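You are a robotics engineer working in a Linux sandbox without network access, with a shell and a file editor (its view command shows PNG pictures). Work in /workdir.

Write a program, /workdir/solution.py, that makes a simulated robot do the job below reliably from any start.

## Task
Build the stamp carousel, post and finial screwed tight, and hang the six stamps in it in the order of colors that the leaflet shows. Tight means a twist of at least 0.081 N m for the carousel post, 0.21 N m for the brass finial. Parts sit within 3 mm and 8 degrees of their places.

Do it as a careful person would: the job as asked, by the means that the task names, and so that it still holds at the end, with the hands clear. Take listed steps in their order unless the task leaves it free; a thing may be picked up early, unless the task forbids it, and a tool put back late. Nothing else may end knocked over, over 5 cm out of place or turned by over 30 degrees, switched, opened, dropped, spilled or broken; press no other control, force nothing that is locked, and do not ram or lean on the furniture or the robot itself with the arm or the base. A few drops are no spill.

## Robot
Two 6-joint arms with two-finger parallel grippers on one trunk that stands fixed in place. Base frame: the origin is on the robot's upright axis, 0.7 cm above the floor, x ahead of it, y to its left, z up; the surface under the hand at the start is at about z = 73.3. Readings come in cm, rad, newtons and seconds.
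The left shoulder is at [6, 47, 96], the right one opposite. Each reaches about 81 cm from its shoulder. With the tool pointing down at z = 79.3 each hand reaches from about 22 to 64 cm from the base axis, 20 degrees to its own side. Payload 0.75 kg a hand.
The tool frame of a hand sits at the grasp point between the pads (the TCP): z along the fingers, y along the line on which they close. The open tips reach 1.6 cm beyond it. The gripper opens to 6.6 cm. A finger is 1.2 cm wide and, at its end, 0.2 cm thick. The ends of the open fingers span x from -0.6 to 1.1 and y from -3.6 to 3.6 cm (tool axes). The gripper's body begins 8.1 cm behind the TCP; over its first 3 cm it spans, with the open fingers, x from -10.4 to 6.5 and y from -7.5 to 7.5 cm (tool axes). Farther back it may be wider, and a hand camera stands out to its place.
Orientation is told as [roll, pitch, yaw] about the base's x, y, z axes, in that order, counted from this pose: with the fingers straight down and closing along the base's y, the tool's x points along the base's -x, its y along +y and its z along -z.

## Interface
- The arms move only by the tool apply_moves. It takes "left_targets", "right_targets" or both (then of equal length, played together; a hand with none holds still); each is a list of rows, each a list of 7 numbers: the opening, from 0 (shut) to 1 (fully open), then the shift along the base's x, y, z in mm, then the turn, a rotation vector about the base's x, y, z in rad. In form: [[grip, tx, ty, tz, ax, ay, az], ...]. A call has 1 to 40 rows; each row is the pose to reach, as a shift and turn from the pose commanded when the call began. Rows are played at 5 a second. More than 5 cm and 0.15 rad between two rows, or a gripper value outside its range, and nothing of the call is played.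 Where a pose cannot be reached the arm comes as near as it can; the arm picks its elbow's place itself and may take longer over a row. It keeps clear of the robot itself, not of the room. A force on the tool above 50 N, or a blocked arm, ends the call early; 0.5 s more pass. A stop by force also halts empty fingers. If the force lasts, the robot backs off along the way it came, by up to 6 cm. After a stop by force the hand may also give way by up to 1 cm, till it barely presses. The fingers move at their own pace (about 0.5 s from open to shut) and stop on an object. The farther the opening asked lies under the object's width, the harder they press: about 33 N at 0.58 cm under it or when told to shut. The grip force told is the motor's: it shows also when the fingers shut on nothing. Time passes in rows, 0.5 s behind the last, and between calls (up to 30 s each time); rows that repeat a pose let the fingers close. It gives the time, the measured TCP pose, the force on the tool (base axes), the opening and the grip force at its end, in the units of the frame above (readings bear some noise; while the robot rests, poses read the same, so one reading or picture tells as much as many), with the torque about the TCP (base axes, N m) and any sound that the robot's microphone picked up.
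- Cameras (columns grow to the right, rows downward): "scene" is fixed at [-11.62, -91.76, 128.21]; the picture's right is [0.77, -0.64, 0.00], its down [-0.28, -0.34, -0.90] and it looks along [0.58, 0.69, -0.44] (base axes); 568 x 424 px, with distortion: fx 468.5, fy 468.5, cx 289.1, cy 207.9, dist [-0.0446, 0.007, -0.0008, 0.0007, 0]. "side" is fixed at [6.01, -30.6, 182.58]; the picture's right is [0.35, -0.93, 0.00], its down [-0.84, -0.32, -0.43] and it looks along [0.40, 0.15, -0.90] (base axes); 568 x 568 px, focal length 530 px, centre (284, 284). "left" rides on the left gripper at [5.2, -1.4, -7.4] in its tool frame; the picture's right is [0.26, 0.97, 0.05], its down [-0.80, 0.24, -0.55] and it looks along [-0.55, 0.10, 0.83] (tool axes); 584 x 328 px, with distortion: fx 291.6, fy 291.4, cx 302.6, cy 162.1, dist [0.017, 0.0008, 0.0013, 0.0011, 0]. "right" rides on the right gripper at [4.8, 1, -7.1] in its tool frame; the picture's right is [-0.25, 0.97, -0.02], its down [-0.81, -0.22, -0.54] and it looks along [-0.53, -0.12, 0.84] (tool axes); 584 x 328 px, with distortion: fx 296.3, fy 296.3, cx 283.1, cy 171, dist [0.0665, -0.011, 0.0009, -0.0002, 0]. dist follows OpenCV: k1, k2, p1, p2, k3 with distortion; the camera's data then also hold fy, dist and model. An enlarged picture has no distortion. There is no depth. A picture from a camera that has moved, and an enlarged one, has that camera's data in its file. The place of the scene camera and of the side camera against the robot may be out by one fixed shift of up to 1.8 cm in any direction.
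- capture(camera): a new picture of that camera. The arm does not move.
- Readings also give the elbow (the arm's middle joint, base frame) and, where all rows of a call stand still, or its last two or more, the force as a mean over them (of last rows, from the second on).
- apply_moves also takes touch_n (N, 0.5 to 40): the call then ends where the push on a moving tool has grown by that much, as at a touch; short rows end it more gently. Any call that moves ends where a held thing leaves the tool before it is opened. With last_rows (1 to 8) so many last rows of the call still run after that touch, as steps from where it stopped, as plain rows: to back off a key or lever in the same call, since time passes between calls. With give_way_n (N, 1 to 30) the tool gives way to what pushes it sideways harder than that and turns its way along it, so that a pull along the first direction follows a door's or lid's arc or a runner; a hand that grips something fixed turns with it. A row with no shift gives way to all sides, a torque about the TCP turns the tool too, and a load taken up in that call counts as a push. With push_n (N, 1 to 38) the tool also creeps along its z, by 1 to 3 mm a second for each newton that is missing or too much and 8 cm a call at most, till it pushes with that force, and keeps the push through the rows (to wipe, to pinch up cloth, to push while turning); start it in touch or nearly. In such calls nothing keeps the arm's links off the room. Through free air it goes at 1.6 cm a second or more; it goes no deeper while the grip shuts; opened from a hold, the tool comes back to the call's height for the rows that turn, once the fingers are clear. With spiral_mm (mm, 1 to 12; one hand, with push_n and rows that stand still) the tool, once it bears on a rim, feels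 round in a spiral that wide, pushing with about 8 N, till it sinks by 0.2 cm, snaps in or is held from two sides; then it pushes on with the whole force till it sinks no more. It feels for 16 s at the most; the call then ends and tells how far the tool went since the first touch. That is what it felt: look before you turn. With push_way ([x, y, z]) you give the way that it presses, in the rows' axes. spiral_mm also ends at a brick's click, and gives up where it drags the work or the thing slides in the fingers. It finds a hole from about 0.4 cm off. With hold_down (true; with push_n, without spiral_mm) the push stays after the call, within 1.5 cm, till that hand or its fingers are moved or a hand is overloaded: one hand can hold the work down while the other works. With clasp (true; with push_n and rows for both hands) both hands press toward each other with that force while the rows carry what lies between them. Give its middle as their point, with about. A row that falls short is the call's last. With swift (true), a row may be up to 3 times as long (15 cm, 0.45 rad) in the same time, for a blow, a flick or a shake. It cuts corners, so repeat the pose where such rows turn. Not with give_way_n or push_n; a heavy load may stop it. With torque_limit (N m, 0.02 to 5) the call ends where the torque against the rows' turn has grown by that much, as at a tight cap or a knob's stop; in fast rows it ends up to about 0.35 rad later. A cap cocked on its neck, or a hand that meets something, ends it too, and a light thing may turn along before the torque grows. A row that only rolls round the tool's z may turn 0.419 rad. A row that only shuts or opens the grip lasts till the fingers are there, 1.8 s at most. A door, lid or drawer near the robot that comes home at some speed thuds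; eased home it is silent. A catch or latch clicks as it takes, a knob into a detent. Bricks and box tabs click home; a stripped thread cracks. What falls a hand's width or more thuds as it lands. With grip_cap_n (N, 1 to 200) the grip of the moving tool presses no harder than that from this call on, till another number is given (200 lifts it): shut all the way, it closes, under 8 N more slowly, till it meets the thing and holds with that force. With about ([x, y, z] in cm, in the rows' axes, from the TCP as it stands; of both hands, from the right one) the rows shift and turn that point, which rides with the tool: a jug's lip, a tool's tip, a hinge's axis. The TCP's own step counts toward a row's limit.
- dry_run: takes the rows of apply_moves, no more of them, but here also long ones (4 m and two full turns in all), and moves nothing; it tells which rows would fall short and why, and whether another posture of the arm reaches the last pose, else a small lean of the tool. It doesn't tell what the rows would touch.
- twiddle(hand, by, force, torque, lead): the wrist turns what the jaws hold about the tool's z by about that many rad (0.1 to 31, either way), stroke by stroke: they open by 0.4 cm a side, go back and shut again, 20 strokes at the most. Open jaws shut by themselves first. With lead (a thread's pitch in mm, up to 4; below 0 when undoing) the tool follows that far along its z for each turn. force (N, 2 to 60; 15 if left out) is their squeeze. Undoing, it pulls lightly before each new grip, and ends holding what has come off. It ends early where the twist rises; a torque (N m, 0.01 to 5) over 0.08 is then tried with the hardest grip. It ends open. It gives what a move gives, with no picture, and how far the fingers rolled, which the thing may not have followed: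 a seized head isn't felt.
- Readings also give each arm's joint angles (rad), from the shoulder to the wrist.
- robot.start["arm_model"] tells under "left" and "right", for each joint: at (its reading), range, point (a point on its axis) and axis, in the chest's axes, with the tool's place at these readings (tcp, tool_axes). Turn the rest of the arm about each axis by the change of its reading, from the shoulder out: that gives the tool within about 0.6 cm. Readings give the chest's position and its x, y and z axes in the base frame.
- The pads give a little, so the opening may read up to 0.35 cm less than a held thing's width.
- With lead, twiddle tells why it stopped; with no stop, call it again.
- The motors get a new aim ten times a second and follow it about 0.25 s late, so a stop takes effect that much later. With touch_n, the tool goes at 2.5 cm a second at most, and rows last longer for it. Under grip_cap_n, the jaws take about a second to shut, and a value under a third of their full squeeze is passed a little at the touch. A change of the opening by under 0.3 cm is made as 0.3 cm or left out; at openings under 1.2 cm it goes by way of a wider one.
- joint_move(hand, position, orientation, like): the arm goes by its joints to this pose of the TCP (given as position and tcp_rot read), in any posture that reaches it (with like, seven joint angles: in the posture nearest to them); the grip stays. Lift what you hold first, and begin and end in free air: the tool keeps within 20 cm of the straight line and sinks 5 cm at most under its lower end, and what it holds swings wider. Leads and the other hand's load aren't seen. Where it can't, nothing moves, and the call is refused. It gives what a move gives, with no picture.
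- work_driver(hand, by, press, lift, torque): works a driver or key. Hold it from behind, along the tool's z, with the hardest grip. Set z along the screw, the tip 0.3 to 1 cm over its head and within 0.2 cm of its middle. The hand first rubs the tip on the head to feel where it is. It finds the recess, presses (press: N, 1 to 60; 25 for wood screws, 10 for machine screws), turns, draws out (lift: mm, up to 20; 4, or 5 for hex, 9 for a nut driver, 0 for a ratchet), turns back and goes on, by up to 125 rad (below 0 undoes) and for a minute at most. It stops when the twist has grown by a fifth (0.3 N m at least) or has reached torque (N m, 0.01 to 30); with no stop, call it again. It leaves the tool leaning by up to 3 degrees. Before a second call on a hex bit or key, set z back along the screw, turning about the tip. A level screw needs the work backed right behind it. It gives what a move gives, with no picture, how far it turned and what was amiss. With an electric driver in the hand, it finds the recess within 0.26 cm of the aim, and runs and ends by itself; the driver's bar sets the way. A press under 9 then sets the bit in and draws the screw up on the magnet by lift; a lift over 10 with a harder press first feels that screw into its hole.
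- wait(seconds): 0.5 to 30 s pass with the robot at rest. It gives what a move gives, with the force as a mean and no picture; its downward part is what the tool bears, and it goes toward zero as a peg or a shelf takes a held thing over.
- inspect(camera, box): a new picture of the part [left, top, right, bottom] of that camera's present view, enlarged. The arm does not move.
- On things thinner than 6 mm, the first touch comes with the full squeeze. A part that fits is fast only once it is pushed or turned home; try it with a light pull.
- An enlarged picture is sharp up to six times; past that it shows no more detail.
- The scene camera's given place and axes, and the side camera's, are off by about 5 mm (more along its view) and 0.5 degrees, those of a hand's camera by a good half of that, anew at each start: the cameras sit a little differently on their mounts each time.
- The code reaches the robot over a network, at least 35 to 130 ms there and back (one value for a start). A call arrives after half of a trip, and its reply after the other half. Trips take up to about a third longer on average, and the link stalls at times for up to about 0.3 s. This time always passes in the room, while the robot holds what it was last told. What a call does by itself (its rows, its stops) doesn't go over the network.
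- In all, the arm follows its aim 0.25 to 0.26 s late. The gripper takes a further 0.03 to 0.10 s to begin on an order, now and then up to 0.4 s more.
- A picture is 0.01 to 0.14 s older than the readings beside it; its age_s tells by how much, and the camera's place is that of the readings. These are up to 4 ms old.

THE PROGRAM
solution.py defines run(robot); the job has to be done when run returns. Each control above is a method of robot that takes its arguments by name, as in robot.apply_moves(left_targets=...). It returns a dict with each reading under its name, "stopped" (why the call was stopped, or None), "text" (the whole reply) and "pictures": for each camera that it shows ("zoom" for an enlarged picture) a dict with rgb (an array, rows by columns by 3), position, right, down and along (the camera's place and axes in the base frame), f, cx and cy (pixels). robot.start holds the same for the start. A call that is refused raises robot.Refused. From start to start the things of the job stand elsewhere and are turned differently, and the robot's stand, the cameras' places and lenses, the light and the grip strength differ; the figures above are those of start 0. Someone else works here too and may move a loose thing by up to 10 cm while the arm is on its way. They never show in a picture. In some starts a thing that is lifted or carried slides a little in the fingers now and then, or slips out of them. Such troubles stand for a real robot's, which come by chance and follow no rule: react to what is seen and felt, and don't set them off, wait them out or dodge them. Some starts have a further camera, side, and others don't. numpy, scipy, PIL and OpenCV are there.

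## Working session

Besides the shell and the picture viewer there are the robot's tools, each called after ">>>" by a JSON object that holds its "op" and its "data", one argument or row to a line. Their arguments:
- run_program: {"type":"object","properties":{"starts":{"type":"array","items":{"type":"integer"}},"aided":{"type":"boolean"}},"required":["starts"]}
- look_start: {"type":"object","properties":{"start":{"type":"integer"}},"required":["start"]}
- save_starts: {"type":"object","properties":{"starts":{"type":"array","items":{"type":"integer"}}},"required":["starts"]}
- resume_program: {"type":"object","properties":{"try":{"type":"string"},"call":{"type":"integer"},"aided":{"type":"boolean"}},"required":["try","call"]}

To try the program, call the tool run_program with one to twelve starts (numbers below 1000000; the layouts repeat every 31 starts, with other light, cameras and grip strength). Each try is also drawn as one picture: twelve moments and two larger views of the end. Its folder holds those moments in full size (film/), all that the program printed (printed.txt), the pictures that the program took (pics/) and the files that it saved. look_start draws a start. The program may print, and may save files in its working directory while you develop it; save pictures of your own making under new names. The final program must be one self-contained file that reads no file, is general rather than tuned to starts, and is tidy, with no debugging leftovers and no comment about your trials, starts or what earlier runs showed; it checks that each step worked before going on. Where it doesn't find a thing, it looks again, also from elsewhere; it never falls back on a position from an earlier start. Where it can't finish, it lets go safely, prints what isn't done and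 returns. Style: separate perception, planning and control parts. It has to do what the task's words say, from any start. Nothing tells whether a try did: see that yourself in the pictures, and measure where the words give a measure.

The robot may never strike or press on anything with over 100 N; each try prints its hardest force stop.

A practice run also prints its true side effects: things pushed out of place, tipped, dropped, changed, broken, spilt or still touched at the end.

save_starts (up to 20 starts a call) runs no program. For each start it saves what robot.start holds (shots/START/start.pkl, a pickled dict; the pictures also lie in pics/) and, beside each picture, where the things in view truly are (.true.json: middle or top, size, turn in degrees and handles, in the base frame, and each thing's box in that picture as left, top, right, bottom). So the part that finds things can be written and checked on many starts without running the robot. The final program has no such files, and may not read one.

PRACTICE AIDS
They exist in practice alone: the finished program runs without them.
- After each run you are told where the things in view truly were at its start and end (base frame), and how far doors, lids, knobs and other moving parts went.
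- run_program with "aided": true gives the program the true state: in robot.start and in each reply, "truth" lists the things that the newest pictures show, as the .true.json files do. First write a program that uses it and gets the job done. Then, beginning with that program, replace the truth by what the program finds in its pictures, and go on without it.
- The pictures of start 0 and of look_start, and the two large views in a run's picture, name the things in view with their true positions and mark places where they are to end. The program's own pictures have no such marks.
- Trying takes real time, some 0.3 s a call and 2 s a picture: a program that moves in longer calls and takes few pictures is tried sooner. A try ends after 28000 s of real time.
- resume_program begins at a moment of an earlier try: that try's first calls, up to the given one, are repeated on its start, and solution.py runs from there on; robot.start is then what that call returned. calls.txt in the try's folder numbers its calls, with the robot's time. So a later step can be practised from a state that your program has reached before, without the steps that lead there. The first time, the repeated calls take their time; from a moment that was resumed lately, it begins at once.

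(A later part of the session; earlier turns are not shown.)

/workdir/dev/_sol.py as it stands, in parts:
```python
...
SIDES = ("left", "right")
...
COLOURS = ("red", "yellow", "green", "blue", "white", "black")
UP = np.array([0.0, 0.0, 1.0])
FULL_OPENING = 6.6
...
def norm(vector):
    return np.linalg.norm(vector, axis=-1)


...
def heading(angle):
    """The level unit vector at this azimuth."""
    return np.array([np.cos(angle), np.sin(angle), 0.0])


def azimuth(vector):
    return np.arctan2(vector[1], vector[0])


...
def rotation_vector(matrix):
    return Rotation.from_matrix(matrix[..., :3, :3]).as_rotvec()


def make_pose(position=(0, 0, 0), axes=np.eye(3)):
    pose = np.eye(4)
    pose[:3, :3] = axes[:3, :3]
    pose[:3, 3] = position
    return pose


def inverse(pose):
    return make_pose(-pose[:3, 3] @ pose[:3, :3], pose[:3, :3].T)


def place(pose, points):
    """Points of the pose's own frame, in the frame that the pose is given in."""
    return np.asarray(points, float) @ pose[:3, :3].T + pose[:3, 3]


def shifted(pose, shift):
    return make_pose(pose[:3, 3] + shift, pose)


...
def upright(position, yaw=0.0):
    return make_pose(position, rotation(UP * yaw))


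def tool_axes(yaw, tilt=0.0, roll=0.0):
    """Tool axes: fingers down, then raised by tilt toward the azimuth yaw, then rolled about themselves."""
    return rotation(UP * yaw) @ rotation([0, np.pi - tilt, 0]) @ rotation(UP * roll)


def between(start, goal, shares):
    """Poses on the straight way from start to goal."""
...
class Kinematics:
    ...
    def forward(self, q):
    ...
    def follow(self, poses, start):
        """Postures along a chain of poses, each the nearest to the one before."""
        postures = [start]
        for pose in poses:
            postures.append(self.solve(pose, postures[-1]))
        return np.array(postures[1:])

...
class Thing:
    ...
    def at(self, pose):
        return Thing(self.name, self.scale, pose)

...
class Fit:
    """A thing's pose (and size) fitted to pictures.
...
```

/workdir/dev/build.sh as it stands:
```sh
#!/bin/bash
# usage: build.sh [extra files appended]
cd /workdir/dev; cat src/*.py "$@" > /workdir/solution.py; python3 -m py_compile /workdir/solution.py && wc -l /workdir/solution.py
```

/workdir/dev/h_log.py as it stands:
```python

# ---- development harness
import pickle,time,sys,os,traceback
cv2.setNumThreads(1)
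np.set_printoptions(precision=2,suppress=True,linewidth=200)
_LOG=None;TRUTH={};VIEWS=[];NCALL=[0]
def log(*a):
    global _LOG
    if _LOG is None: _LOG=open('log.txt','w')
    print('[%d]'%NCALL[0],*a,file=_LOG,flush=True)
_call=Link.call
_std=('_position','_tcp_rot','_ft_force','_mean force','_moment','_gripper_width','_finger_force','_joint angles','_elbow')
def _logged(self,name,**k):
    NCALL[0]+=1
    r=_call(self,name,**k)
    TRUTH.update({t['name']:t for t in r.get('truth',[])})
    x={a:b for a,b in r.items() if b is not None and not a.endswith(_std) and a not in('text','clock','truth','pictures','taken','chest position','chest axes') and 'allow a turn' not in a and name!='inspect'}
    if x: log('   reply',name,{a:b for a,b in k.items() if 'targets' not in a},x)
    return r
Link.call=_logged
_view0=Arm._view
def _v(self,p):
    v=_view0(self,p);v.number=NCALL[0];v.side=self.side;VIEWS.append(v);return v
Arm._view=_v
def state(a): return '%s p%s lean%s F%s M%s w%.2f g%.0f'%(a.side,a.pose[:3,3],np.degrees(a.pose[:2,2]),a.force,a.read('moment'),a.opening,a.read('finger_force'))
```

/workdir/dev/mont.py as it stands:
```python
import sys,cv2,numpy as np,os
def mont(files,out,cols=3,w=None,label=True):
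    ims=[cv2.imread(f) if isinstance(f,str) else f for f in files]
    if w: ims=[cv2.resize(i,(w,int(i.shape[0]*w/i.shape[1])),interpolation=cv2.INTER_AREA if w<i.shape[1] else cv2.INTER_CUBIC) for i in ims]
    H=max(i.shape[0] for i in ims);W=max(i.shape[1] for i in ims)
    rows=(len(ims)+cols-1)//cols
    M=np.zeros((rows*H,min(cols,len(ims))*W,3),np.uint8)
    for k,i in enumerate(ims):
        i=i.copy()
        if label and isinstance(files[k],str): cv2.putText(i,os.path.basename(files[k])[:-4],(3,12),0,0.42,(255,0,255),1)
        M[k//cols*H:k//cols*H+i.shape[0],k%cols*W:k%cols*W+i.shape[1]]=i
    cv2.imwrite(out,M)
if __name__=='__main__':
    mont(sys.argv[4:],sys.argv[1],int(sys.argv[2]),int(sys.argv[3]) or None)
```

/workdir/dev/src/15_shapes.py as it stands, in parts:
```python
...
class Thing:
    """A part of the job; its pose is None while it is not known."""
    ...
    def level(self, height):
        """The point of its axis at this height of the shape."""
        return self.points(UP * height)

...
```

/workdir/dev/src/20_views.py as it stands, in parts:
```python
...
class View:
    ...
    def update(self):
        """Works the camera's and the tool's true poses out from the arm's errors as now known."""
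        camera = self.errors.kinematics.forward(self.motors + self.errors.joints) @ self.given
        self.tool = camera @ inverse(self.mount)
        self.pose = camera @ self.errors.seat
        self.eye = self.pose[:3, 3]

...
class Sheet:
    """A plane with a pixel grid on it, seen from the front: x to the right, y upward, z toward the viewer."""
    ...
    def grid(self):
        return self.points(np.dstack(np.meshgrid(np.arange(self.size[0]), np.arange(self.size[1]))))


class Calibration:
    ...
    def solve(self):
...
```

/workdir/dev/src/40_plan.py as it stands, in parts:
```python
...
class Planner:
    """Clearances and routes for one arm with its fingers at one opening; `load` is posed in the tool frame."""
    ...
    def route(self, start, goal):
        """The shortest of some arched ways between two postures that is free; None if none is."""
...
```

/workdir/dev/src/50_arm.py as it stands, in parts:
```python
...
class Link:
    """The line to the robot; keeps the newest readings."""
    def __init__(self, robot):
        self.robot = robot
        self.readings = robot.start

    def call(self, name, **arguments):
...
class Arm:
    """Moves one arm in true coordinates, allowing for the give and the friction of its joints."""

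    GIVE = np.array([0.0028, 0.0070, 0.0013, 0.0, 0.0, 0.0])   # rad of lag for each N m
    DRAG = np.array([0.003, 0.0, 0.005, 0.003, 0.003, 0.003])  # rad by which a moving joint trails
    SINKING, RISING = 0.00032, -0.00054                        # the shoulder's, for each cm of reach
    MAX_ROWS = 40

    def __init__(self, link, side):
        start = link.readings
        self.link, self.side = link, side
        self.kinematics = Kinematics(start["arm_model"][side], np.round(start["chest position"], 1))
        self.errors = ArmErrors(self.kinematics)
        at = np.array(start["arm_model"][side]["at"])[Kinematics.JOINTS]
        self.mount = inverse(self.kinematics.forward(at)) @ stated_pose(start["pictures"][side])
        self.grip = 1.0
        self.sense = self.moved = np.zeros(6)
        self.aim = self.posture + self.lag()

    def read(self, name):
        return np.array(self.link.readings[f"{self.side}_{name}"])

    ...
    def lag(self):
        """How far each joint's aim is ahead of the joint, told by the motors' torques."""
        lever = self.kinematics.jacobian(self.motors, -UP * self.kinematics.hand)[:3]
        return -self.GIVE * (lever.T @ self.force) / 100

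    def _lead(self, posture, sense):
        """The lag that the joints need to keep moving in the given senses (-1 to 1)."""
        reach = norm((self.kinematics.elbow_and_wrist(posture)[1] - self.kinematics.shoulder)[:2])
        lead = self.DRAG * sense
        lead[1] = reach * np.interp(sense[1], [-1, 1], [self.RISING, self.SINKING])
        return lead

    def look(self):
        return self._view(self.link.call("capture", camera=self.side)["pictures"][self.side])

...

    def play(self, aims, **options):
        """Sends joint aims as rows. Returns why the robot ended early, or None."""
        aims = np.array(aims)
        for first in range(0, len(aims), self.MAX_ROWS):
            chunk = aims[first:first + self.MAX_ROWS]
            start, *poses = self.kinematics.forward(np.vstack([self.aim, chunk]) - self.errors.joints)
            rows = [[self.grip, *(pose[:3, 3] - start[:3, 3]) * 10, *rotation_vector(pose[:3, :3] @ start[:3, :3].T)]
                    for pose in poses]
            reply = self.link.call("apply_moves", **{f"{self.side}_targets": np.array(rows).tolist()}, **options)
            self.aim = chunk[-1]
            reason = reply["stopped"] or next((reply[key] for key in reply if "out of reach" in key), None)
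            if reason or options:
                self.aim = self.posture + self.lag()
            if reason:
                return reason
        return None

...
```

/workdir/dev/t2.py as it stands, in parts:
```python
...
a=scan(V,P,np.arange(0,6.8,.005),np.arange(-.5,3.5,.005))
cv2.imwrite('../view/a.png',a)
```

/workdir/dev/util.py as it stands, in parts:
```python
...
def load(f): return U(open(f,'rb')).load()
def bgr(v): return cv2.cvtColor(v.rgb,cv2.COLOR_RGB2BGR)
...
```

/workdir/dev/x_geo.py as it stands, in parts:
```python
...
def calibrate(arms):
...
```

```bash
cd /workdir/dev; python3 - <<'E'
s=open('src/50_arm.py').read()
a=s.index('    def play(');s=s[:a]+'''    def _play(self, aims, **options):
        """Sends joint aims, the present one first, as rows. Returns why the robot ended early, or None."""
        poses = self.kinematics.forward(self._in_small_rows(np.array(aims)) - self.errors.joints)
        for first in range(0, len(poses) - 1, self.MAX_ROWS):
            start, *goals = poses[first:first + self.MAX_ROWS + 1]
            reason = self.send([[*(goal - start)[:3, 3] * 10, *rotation_vector(goal @ inverse(start))]
                                for goal in goals], **options)
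            if reason:
                return reason
        return None

    def _in_small_rows(self, aims):
        rows, poses = [aims[0]], self.kinematics.forward(aims)
        for before, aim, a, b in zip(aims, aims[1:], poses, poses[1:]):
            count = int(max(norm((b - a)[:3, 3]) / 4.7, norm(rotation_vector(inverse(a) @ b)) / 0.14)) + 1
            rows += list(np.linspace(before, aim, count + 1)[1:])
        return np.array(rows)

    def send(self, rows, **options):
        """Plays rows of shifts (mm) and turns with the present grip. Returns why they ended early, or None."""
        targets = [[self.grip, *map(float, row)] for row in rows]
        reply = self.link.call("apply_moves", **{f"{self.side}_targets": targets}, **options)
        return reply["stopped"] or next((key for key in reply if "out of reach" in key), None)

    def sweep(self, postures, pace=1.0, **options):
        """Runs through a dense chain of postures, easing in and out. Returns why it ended early, or None."""
        chain = np.vstack([self.posture, postures])
        poses = self.kinematics.forward(chain)
        turns = norm(rotation_vector(poses[1:, :3, :3] @ np.swapaxes(poses[:-1, :3, :3], 1, 2)))
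        steps = np.max([norm(np.diff(poses[:, :3, 3], axis=0)) / 3.0, turns / 0.115,
                        abs(np.diff(chain, axis=0)).max(axis=1) / 0.18], axis=0) / pace
        way = np.r_[0, np.cumsum(steps + 1e-9)]
        count = int(np.ceil(way[-1])) + 2
        speeds = np.minimum(1, np.minimum(np.arange(count) + 1, np.arange(count, 0, -1)) / 3)
        stations = way[-1] * np.cumsum(speeds) / speeds.sum()
        rows = np.column_stack([np.interp(stations, way, joint) for joint in chain.T])
        self.lead[:3] = self.lag()[:3]
        aims = [chain[0] + self.lead]
        for before, row in zip(np.vstack([chain[0], rows]), rows):
            share = np.clip(abs(row - before) / 0.002, 0, 1)
            self.lead += share * (self._lead(row, np.sign(row - before)) - self.lead)
            aims.append(row + self.lead)
        return self._play(aims + aims[-1:], **options)

    def glide(self, goal, pace=0.5, **options):
        """Moves the tool straight to a pose. Returns why it ended early, or None."""
        poses = between(self.pose, goal, np.linspace(0, 1, 13)[1:])
        return self.sweep(self.kinematics.follow(poses, self.posture), pace, **options)

    def settle(self, goal, point=np.zeros(3), level=0.06, height=0.2, angle=0.012):
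        """Corrects until a point of the tool frame is this near to its goal sideways, in height and in angle."""
        limits = np.array([level, level, height, angle, angle, 2 * angle])
        for _ in range(8):
            pose, posture = self.pose, self.posture
            error = np.r_[place(goal, point) - place(pose, point), rotation_vector(goal @ inverse(pose))] / limits
            if max(norm(error[:2]), abs(error[2:]).max()) < 1:
                return True
            jacobian = self.kinematics.jacobian(posture, point) / limits[:, None]
            step = np.linalg.solve(jacobian.T @ jacobian + np.diag(self.RELUCTANCE) ** 2, jacobian.T @ error)
            before = posture + self.lead
            share = np.clip(abs(step) / 0.0015, 0, 1) ** 2
            self.lead += share * (self._lead(posture, np.sign(step)) - self.lead)
            if self._play(np.linspace(before, posture + step + self.lead, 4)):
                break
        return False

    def set_grip(self, opening, rows=3, **options):
        """Asks for an opening in cm; the arm stands still."""
        self.grip = float(np.clip(opening / FULL_OPENING, 0, 1))
        return self.send(np.zeros((rows, 6)), **options)


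'''
s=s.replace('''        self.sense = self.moved = np.zeros(6)
        self.aim = self.posture + self.lag()
''','''        self.lead = np.zeros(6)
''').replace('''    MAX_ROWS = 40''','''    RELUCTANCE = np.array([30.0, 60.0, 30.0, 20.0, 20.0, 8.0])  # damping of the corrections
    MAX_ROWS = 40''')
open('src/50_arm.py','w').write(s)
E
cat >> h_log.py <<'E'
NAMES={'carousel foot':'foot','carousel post':'post','stamp holder disc':'disc','brass finial':'finial',**{c+' office stamp':c for c in COLOURS}}
LONG={v:k for k,v in NAMES.items()}
def tr(n): t=TRUTH.get(LONG[n]);return t and 'TRUE %s %s yaw %s tilt %s z %s'%(n,t['centre'],t['yaw'],t['tilt'],t['foot_top_z'])
def show(t): return '%s p%s lean%s yaw%.0f s%.3f'%(t.name,t.pose[:3,3],np.degrees(t.pose[:2,2]),np.degrees(azimuth(t.pose[:3,0])),t.scale)
def _mod(): sys.modules.setdefault(__name__,type(sys)(__name__)).__dict__.update(globals())
def dump(o,f): _mod();pickle.dump(o,open(f,'wb'))
def undump(f): _mod();return pickle.load(open(f,'rb'))
Link.__getstate__=lambda s:{'robot':None}
Thing.__getstate__=lambda s:(s.name,s.scale,s.pose)
Thing.__setstate__=lambda s,x:s.__init__(*x)
E
cat >> util.py <<'E'
Thing.__setstate__=lambda s,x:s.__init__(*x)
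E
sed -n '1,/^def run/p' x_geo.py | head -n -1 > x_common.py
cat >> x_common.py <<'E'
class W: pass
def guess(n):
    t=TRUTH[LONG[n]];return Thing(n,w.scale,upright([*t['centre'][:2],t['foot_top_z'][0]],np.radians(t['yaw'])))
def others(*n): return [t for t in w.things.values() if t.name not in n]
def planner(a,without=(),load=None,opening=None):
    return Planner(a.kinematics,np.vstack([t.skin for t in others(*without)]+[w.leaf]),w.table,opening or a.opening,load)
def travel(a,P,**k):
    q=a.kinematics.solve(P) if P.shape==(4,4) else P
    way=planner(a,**k).route(a.posture,q);r=a.sweep(way)
    log('travel',a.side,len(way),r,'err',(a.posture-q)*1000,(a.pose-a.kinematics.forward(q))[:3,3]*10)
def settle(a,P,*x,**k):
    n=NCALL[0];r=a.settle(P,*x,**k);log('settle',r,NCALL[0]-n,(a.pose-P)[:3,3]*10,np.degrees(rotation_vector(a.pose@inverse(P))))
def glide(a,P,*x,**k):
    r=a.glide(P,*x,**k);log('glide',r,(a.pose-P)[:3,3]*10,state(a))
def measure(a,n,spread,V=None,hide=()):
    V=V or [a.look()];f=Fit(w.things[n],V,spread,others(n,*hide)).solve();log('fit q%.2f seen%.2f'%(f.quality,f.seen),show(f.thing),'d',(f.thing.pose-w.things[n].pose)[:3,3]*10,tr(n));w.things[n]=f.thing;return f.thing
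def down(a,X,dyaw=0): return make_pose(X,tool_axes(azimuth(X-a.kinematics.shoulder)+dyaw))
def ck(label): dump((w,TRUTH),'ck_%s_%d.pkl'%(label,NCALL[0]))
def begin(robot,f=None):
    global w,L,R
    if f:
        w,T=undump(f);TRUTH.update(T);w.link.robot=robot;w.link.readings=robot.start;NCALL[0]=int(f[:-4].split('_')[-1]);L,R=w.arms;return
    w=W();w.link=Link(robot);w.arms=L,R=[Arm(w.link,s) for s in SIDES]
    TRUTH.update({t['name']:t for t in robot.start['truth']})
    calibrate(w.arms);L.look();R.look()
    w.scale=TRUTH['carousel foot']['size'][0]/12.5;w.table=TRUTH['carousel foot']['foot_top_z'][0]
    w.things={n:guess(n) for n in LONG if LONG[n] in TRUTH}
    t=TRUTH['carousel leaflet'];w.leaf=Sheet(np.array(t['centre']),heading(np.radians(t['yaw']-90))*.866+UP*.5,(42,30),.7).grid().reshape(-1,3)
    L.set_grip(6.6);ck('cal')
E
cat > x1.py <<'E'
def pick(a,n,h,opening,dyaw=0):
    t=w.things[n];a.set_grip(opening)
    P=down(a,t.level(h)+UP*7,dyaw);travel(a,P);settle(a,P,level=.2,height=.5)
    t=measure(a,n,[.4,.4,.15,.005,.005,.1,1e-4])
    P=down(a,t.level(h)+UP*1.6,dyaw);glide(a,shifted(P,UP*.3));settle(a,P,UP*1.5,height=.1)
    t=measure(a,n,[.15,.15,.15,.005,.005,.05,1e-4])
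    P=down(a,t.level(h)+UP*1.6,dyaw);settle(a,P,UP*1.5,height=.1)
    a.set_grip(0);log('shut',state(a))
    t=measure(a,n,[.15,.15,.15,.02,.02,.05,1e-4]);return inverse(a.pose)@t.pose
def inhand(a,n,G):
    w.things[n].pose=a.pose@G;t=measure(a,n,[.15,.15,.15,.03,.03,.05,1e-4]);G=inverse(a.pose)@t.pose;log('   in hand',show(t.at(G)));return G
def main(robot):
    begin(robot)
    G=pick(R,'foot',1.7,4.5)
    glide(R,shifted(R.pose,UP*1.5),.3);G=inhand(R,'foot',G)
    P=make_pose([38,-5,R.pose[2,3]],R.pose);glide(R,P,.4);G=inhand(R,'foot',G)
    glide(R,shifted(R.pose,UP*(w.table-.3-w.things['foot'].pose[2,3])),.3);G=inhand(R,'foot',G)
    R.set_grip(5);glide(R,shifted(R.pose,UP*10));measure(R,'foot',[.3,.3,.1,.003,.003,.01,1e-4])
    R.set_grip(5);ck('foot')
    G=pick(R,'post',8.5,4.)
    glide(R,shifted(R.pose,UP*5),.3);G=inhand(R,'post',G)
    foot=w.things['foot'];load=w.things['post'].at(G)
    P=down(R,foot.level(3.1)+UP*(1.5+G[2,3]));travel(R,P,without=['post'],load=load);settle(R,P,level=.15,height=.4)
    G=inhand(R,'post',G);foot=measure(R,'foot',[.3,.3,.05,.003,.003,.01,1e-4])
    R.set_grip(0);ck('over')
def run(robot):
    try: main(robot)
    except Exception: log(traceback.format_exc());print('ERR')
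    dump(VIEWS,'views.pkl')
E
./build.sh h_log.py x_common.py x1.py
```

```text
1053 /workdir/solution.py
```

>>> {"op": "run_program", "data": {
  "starts": [4],
  "aided": true
}}

```text
start 4: the program ran to its end; ended at 161 s after 99 calls; force stops 0; side effects: sc post is still touched; picture: runs/008_start4/film.png
truly, at the start (base frame, cm): carousel foot middle [46.1, -9.4, 76.1], turned 108.0 degrees; stamp holder disc middle [46.1, -43.6, 75.9], turned 42.0 degrees; white office stamp middle [49.8, 17.0, 78.5], turned 34.0 degrees; yellow office stamp middle [30.0, 26.6, 78.5], turned -141.0 degrees; green office stamp middle [42.1, 11.6, 78.5], turned -73.0 degrees; blue office stamp middle [48.5, 26.6, 78.5], turned 177.0 degrees; red office stamp middle [42.7, 19.1, 78.5], turned -30.0 degrees; black office stamp middle [27.9, 19.5, 78.5], turned -1.0 degrees; carousel post middle [32.1, -32.2, 81.5], turned 63.0 degrees; brass finial middle [34.9, -39.9, 76.1], turned -29.0 degrees; stamp board middle [39.4, 22.0, 74.8], turned -50.0 degrees; carousel leaflet middle [69.4, -7.9, 87.8], turned -89.0 degrees; carousel board middle [38.9, -42.8, 75.3], turned -101.0 degrees
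truly, at the end (base frame, cm): carousel foot middle [38.8, -5.1, 76.1], turned 110.0 degrees; stamp holder disc middle [46.1, -43.6, 75.9], turned 42.0 degrees; white office stamp middle [49.8, 17.0, 78.5], turned 34.0 degrees; yellow office stamp middle [30.0, 26.6, 78.5], turned -141.0 degrees; green office stamp middle [42.1, 11.6, 78.5], turned -73.0 degrees; blue office stamp middle [48.5, 26.6, 78.5], turned 177.0 degrees; red office stamp middle [42.7, 19.1, 78.5], turned -30.0 degrees; black office stamp middle [27.9, 19.5, 78.5], turned -1.0 degrees; carousel post middle [38.8, -5.1, 85.6], turned 86.0 degrees; brass finial middle [34.9, -39.9, 76.1], turned -29.0 degrees; carousel leaflet middle [69.4, -7.9, 87.8], turned -89.0 degrees; stamp board middle [39.4, 22.0, 74.8], turned -50.0 degrees; carousel board middle [38.9, -42.8, 75.3], turned -101.0 degrees
```

```bash
cd /workdir; d=$(ls -d runs/* | tail -1); ls $d; grep -v '] go ' $d/log.txt | cut -c1-260
```

```text
calls.txt
ck_cal_49.pkl
ck_foot_77.pkl
ck_over_99.pkl
film
film.png
log.txt
pics
printed.txt
solution.py
views.pkl
[46] cal 0.08947581267974297 [66.25 -5.48 85.76] 59.676579632382094
[46]     [ 0.34  0.62 -0.51  0.05 -0.63  3.21] [-1.   -0.71  1.04] [ 0.28 -0.    0.07]
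[46]     [-0.27  0.36 -0.1  -0.2   0.31  1.89] [ 0.94 -3.22  8.15] [0.05 0.05 0.05]
[51] travel right 53 None err [ -1.97  14.62  10.6    5.89 -15.     0.07] [ -1.5   -1.35 -11.06]
[52] settle True 1 [ 0.92 -1.03 -1.97] [-0.24  0.33  0.35]
[53] fit q0.75 seen0.66 foot p[46.13 -9.74 74.38] lean[ 0.18 -0.02] yaw108 s1.000 d [ 0.3  -3.41 -1.15] TRUE foot [46.1, -9.4, 76.1] yaw 108.0 tilt 0 z [74.5, 77.6]
[54] glide None [-0.33 -0.35  0.36] right p[46.1  -9.78 78.02] lean[0.65 0.24] F[5.2 4.6 4.9] M[-0.17  0.29  0.02] w4.50 g0
[62] settle False 8 [-0.95  0.55 -0.73] [-0.04 -0.03  0.14]
[63] fit q0.65 seen0.59 foot p[46.11 -9.74 74.38] lean[ 0.05 -0.12] yaw107 s1.000 d [-0.15 -0.02 -0.07] TRUE foot [46.1, -9.4, 76.1] yaw 108.0 tilt 0 z [74.5, 77.6]
[65] settle True 2 [ 0.24  0.09 -0.17] [ 0.04  0.04 -0.27]
[66] shut right p[46.1  -9.75 77.65] lean[-0.13  0.05] F[14.38 14.79 -2.89] M[ 0.15 -0.3  -0.04] w2.49 g33
[67] fit q0.65 seen0.51 foot p[46.14 -9.77 74.37] lean[ 0.1  -0.18] yaw107 s1.000 d [ 0.28 -0.22 -0.09] TRUE foot [46.1, -9.5, 76.1] yaw 108.0 tilt 0 z [74.5, 77.6]
[68] glide None [ -5.32  -5.39 -14.52] right p[ 45.57 -10.29  77.7 ] lean[-1.64 -1.44] F[  6.6   7.9 -13.8] M[-0.24  0.16  0.  ] w2.49 g33
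[69] fit q0.66 seen0.52 foot p[ 45.58 -10.33  74.41] lean[0.25 0.13] yaw107 s1.000 d [ 0.58  0.64 -0.11] TRUE foot [45.5, -10.0, 76.1] yaw 108.0 tilt 0 z [74.5, 77.7]
[69]    in hand foot p[-0.11 -0.04  3.29] lean[ 1.91 -0.03] yaw115 s1.000
[70] glide None [ 7.48 -3.3   0.15] right p[38.75 -5.33 77.71] lean[-0.83 -1.56] F[16.9 18.9 -6.7] M[-0.19  0.01  0.06] w2.49 g33
[71] fit q0.70 seen0.52 foot p[38.84 -5.31 74.42] lean[ 0.11 -0.09] yaw107 s1.000 d [ 0.3   0.65 -0.07] TRUE foot [38.8, -5.1, 76.1] yaw 110.0 tilt 0 z [74.5, 77.6]
[71]    in hand foot p[-0.18 -0.01  3.29] lean[ 1.65 -0.73] yaw115 s1.000
[72] glide None [0.   0.1  2.07] right p[38.75 -5.32 77.7 ] lean[-0.71 -1.44] F[ 2.9 -1.1  3.4] M[ 0.07 -0.21 -0.01] w2.49 g33
[73] fit q0.70 seen0.52 foot p[38.84 -5.3  74.42] lean[ 0.17 -0.1 ] yaw107 s1.000 d [-0.06 -0.04  0.09] TRUE foot [38.8, -5.1, 76.1] yaw 110.0 tilt 0 z [74.5, 77.6]
[73]    in hand foot p[-0.17 -0.01  3.29] lean[ 1.44 -0.78] yaw115 s1.000
[75] glide None [-1.22  1.5  -0.66] right p[38.2  -4.75 87.62] lean[-1.09 -1.21] F[-0.7 -2.5 -7.1] M[ 0.31 -0.17  0.  ] w4.98 g0
[76] fit q0.83 seen0.74 foot p[38.83 -5.33 74.42] lean[ 0.21 -0.11] yaw107 s1.000 d [-0.14 -0.3   0.05] TRUE foot [38.8, -5.1, 76.1] yaw 110.0 tilt 0 z [74.5, 77.6]
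[79] travel right 42 None err [ -6.57 -20.15 -21.51   2.34  27.8  -14.99] [ 3.36  0.08 11.64]
[81] settle True 2 [ 0.04 -0.43  1.05] [ 0.24  0.08 -0.21]
[82] fit q0.59 seen1.00 post p[ 31.99 -32.46  75.01] lean[ 0.12 -0.05] yaw63 s1.000 d [-1.1  -2.62 -0.92] TRUE post [32.1, -32.2, 81.5] yaw 63.0 tilt 0 z [75.1, 87.9]
[83] glide None [-1.24 -2.36 -0.26] right p[ 31.88 -32.71  85.38] lean[ 0.02 -0.14] F[2.8 3.  6.4] M[-0.2   0.21  0.  ] w3.99 g0
[87] settle True 4 [-0.05  0.13 -0.38] [-0.14 -0.02 -0.22]
[88] fit q0.66 seen1.00 post p[ 31.96 -32.46  74.89] lean[ 0.35 -0.05] yaw64 s1.000 d [-0.29  0.04 -1.15] TRUE post [32.1, -32.2, 81.5] yaw 63.0 tilt 0 z [75.1, 87.9]
[88] settle True 0 [-0.1   0.08  0.77] [-0.14 -0.02 -0.22]
[89] shut right p[ 32.01 -32.38  85.08] lean[0.02 0.19] F[ 4.28  3.16 -2.25] M[-0.2   0.27  0.02] w1.68 g33
[90] fit q0.68 seen0.87 post p[ 32.   -32.36  74.92] lean[ 0.29 -0.18] yaw65 s1.000 d [0.42 0.99 0.22] TRUE post [32.1, -32.2, 81.5] yaw 62.0 tilt 0 z [75.1, 87.9]
[91] glide None [0.96 0.25 1.36] right p[ 32.11 -32.35  90.22] lean[0.07 0.33] F[ -0.3  -0.6 -11.7] M[ 0.16 -0.28  0.  ] w1.68 g33
[92] fit q0.76 seen0.87 post p[ 32.14 -32.33  80.05] lean[ 0.18 -0.26] yaw67 s1.000 d [ 0.31 -0.22 -0.05] TRUE post [32.2, -32.1, 86.6] yaw 62.0 tilt 0 z [80.2, 93.0]
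[92]    in hand post p[ 0.   -0.04 10.17] lean[-0.25 -0.06] yaw142 s1.000
[93] travel right 39 None err [ -1.83   6.32  20.39  -3.61 -12.75  -4.82] [-0.75 -3.65 -9.3 ]
[96] settle True 3 [ 0.6   0.48 -0.63] [-0.18  0.06  0.1 ]
[97] fit q0.58 seen0.88 post p[38.9  -5.34 78.96] lean[0.23 0.24] yaw91 s1.000 d [-0.22  0.09  0.05] TRUE post [38.8, -5.1, 85.6] yaw 86.0 tilt 0 z [79.2, 92.0]
[97]    in hand post p[ 0.01 -0.02 10.16] lean[-0.16 -0.1 ] yaw141 s1.000
[98] fit q0.82 seen0.49 foot p[38.84 -5.32 74.41] lean[ 0.2  -0.14] yaw107 s1.000 d [ 0.1   0.08 -0.12] TRUE foot [38.8, -5.1, 76.1] yaw 110.0 tilt 0 z [74.5, 77.6]
```

```bash
cd /workdir/dev; cat > vw.py <<'E'
from util import *
d=sorted(glob.glob('/workdir/runs/%s*'%sys.argv[1]))[-1];V={v.number:v for v in load(d+'/views.pkl')}
ks=[int(x) for x in sys.argv[2:]] or list(V)[-9:]
ims=[]
for k in ks:
    im=bgr(V[k]);cv2.putText(im,'%d %s'%(k,V[k].side),(4,16),0,.55,(255,0,255),2);ims.append(im)
mont(ims,'../view/a.png',3,560)
E
python3 vw.py 008 53 63 67 76 82 88 90 92 97
cat > x2.py <<'E'
def main(robot):
    begin(robot,'/workdir/runs/008_start4/ck_over_99.pkl')
    foot=w.things['foot'];G=inverse(R.pose)@w.things['post'].pose;tip=G[:3,3]
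    def at(h): P=down(R,foot.level(h));return shifted(P,-P[:3,:3]@tip)
    glide(R,at(3.45),.2);settle(R,at(3.35),tip);G=inhand(R,'post',G)
    glide(R,at(2.3),.1);G=inhand(R,'post',G)
    for i in range(4):
        r=w.link.call('twiddle',hand='right',by=12,lead=1.25,force=15,torque=.12);log(state(R));log(r['text'].split('chest axes')[1]);R.look();log(tr('post'),tr('foot'))
    R.grip=R.opening/6.6;R.set_grip(4);ck('post')
E
cat > xm.sh <<'E'
cd /workdir; d=$(ls -d runs/* | tail -1); ls $d | grep ck_; echo $d; grep -v '] go ' $d/log.txt | cut -c1-${1:-330}; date
E
./build.sh h_log.py x_common.py x1.py x2.py
```

```text
1062 /workdir/solution.py
```

View /workdir/view/a.png

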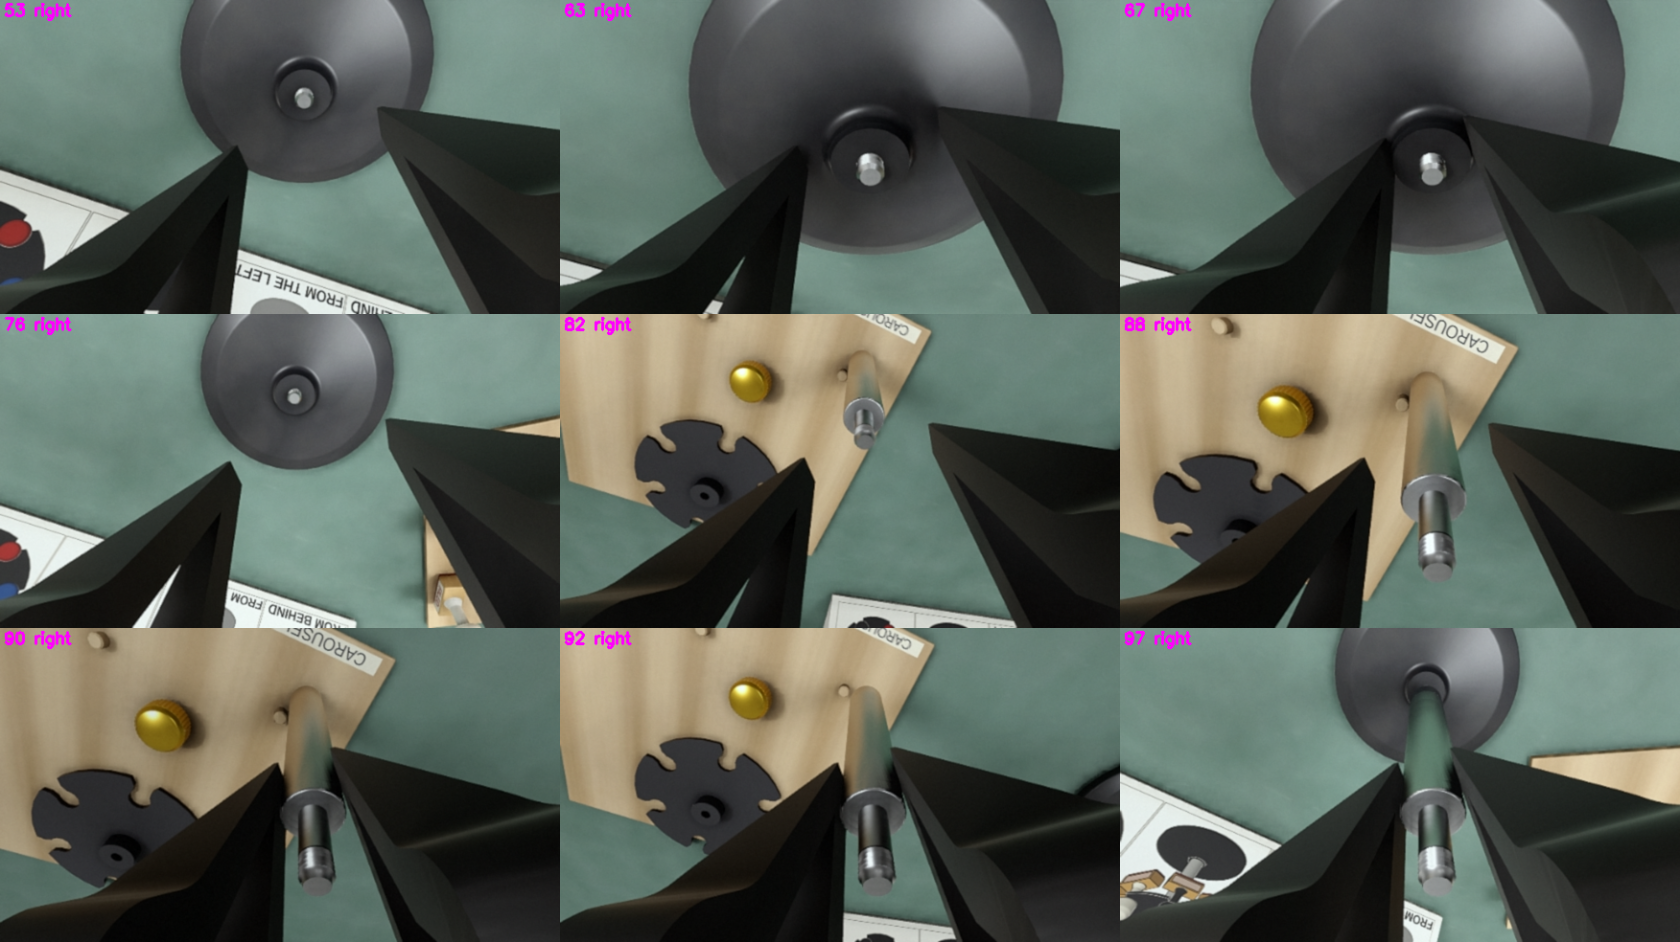

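>>> {"op": "resume_program", "data": {
  "try": "008_start4",
  "call": 99,
  "aided": true
}}

```text
start 4: the program ran to its end; ended at 292 s after 21 calls; force stops 0; side effects: the hand isn't clear of sc post; picture: runs/009_start4/film.png
truly, at the start (base frame, cm): carousel foot middle [46.1, -9.4, 76.1], turned 108.0 degrees; stamp holder disc middle [46.1, -43.6, 75.9], turned 42.0 degrees; white office stamp middle [49.8, 17.0, 78.5], turned 34.0 degrees; yellow office stamp middle [30.0, 26.6, 78.5], turned -141.0 degrees; green office stamp middle [42.1, 11.6, 78.5], turned -73.0 degrees; blue office stamp middle [48.5, 26.6, 78.5], turned 177.0 degrees; red office stamp middle [42.7, 19.1, 78.5], turned -30.0 degrees; black office stamp middle [27.9, 19.5, 78.5], turned -1.0 degrees; carousel post middle [32.1, -32.2, 81.5], turned 63.0 degrees; brass finial middle [34.9, -39.9, 76.1], turned -29.0 degrees; stamp board middle [39.4, 22.0, 74.8], turned -50.0 degrees; carousel leaflet middle [69.4, -7.9, 87.8], turned -89.0 degrees; carousel board middle [38.9, -42.8, 75.3], turned -101.0 degrees
truly, at the end (base frame, cm): carousel foot middle [38.7, -5.5, 76.1], turned 105.0 degrees; stamp holder disc middle [46.1, -43.6, 75.9], turned 42.0 degrees; white office stamp middle [49.8, 17.0, 78.5], turned 34.0 degrees; yellow office stamp middle [30.0, 26.6, 78.5], turned -141.0 degrees; green office stamp middle [42.1, 11.6, 78.5], turned -73.0 degrees; blue office stamp middle [48.5, 26.6, 78.5], turned 177.0 degrees; red office stamp middle [42.7, 19.1, 78.5], turned -30.0 degrees; black office stamp middle [27.9, 19.5, 78.5], turned -1.0 degrees; carousel post middle [38.7, -5.5, 83.8], turned -75.0 degrees; brass finial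 middle [34.9, -39.9, 76.1], turned -29.0 degrees; carousel leaflet middle [69.4, -7.9, 87.8], turned -89.0 degrees; stamp board middle [39.4, 22.0, 74.8], turned -50.0 degrees; carousel board middle [38.9, -42.8, 75.3], turned -101.0 degrees
```

```bash
bash /workdir/dev/xm.sh 500
```

```text
ck_post_120.pkl
runs/009_start4
[100] glide None [ 1.14 -1.13 -0.75] right p[38.93 -5.43 87.96] lean[ 0.13 -0.32] F[3.  4.2 5.7] M[-0.27  0.17  0.  ] w1.68 g33
[108] settle False 8 [-0.13  2.3   2.22] [ 0.47 -0.42  0.11]
[109] fit q0.60 seen0.89 post p[38.9  -5.03 78.  ] lean[-0.27 -0.44] yaw91 s1.000 d [-0.14 -0.08  0.23] TRUE post [38.7, -4.8, 84.6] yaw 86.0 tilt 1 z [78.2, 91.0]
[109]    in hand post p[ 0.   -0.02 10.15] lean[-0.11 -0.11] yaw141 s1.000
[110] glide None [-0.81  2.76  6.51] right p[38.73 -5.04 87.53] lean[0.29 0.78] F[ 5.1  8.7 14.9] M[-0.4   0.24 -0.02] w1.68 g34
[111] fit q0.51 seen0.89 post p[38.89 -4.86 77.43] lean[-0.59 -0.93] yaw89 s1.000 d [0.9  0.62 0.42] TRUE post [38.6, -4.8, 84.0] yaw 85.0 tilt 0 z [77.6, 90.4]
[111]    in hand post p[-0.1  -0.06 10.11] lean[0.3  0.14] yaw142 s1.000
[112]    reply twiddle {'hand': 'right', 'by': 12, 'lead': 1.25, 'force': 15, 'torque': 0.12} {'stopped': 'the arm has no room for the strokes', 'fingers rolled': 2.234, 'strokes': 6}
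[112] right p[38.84 -5.85 87.31] lean[-1.82 -0.78] F[5.9 9.6 4.1] M[-0.29  0.13  0.06] w1.74 g12
[112] : [[1.0, 0.0, 0.0001], [0.0, 1.0, 0.0], [-0.0001, 0.0, 1.0]]
fingers rolled: 2.234
strokes: 6
stopped: the arm has no room for the strokes
[113] TRUE post [38.7, -5.5, 83.8] yaw -52.0 tilt 0 z [77.4, 90.2] TRUE foot [38.7, -5.5, 76.1] yaw 105.0 tilt 0 z [74.5, 77.6]
[114]    reply twiddle {'hand': 'right', 'by': 12, 'lead': 1.25, 'force': 15, 'torque': 0.12} {'stopped': 'the arm has no room for the strokes', 'fingers rolled': 0.052, 'strokes': 3}
[114] right p[38.79 -5.92 87.34] lean[-2.34 -0.62] F[1.6 4.2 0.6] M[-0.1  -0.11  0.04] w1.74 g13
[114] : [[1.0, 0.0, 0.0], [0.0, 1.0, 0.0], [0.0, 0.0, 1.0]]
fingers rolled: 0.052
strokes: 3
stopped: the arm has no room for the strokes
[115] TRUE post [38.7, -5.5, 83.8] yaw -52.0 tilt 0 z [77.4, 90.2] TRUE foot [38.7, -5.5, 76.1] yaw 105.0 tilt 0 z [74.5, 77.6]
[116]    reply twiddle {'hand': 'right', 'by': 12, 'lead': 1.25, 'force': 15, 'torque': 0.12} {'stopped': 'the arm has no room for the strokes', 'fingers rolled': 0.052, 'strokes': 3}
[116] right p[38.77 -5.97 87.31] lean[-3.01 -0.35] F[ 8.6 13.1  5.4] M[-0.29  0.19  0.07] w1.74 g13
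[116] : [[1.0, 0.0, 0.0001], [0.0, 1.0, 0.0], [-0.0001, 0.0, 1.0]]
fingers rolled: 0.052
strokes: 3
stopped: the arm has no room for the strokes
[117] TRUE post [38.7, -5.5, 83.8] yaw -53.0 tilt 0 z [77.4, 90.2] TRUE foot [38.7, -5.5, 76.1] yaw 105.0 tilt 0 z [74.5, 77.6]
[118]    reply twiddle {'hand': 'right', 'by': 12, 'lead': 1.25, 'force': 15, 'torque': 0.12} {'stopped': 'the arm has no room for the strokes', 'fingers rolled': 0.367, 'strokes': 3}
[118] right p[38.71 -6.17 86.95] lean[-3.06 -0.02] F[5.4 8.1 0.5] M[-0.07  0.07  0.12] w1.77 g13
[118] : [[1.0, 0.0, 0.0], [0.0, 1.0, 0.0], [0.0, 0.0, 1.0]]
fingers rolled: 0.367
strokes: 3
stopped: the arm has no room for the strokes
[119] TRUE post [38.7, -5.5, 83.8] yaw -75.0 tilt 0 z [77.4, 90.2] TRUE foot [38.7, -5.5, 76.1] yaw 105.0 tilt 0 z [74.5, 77.6]
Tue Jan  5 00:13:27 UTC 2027
```

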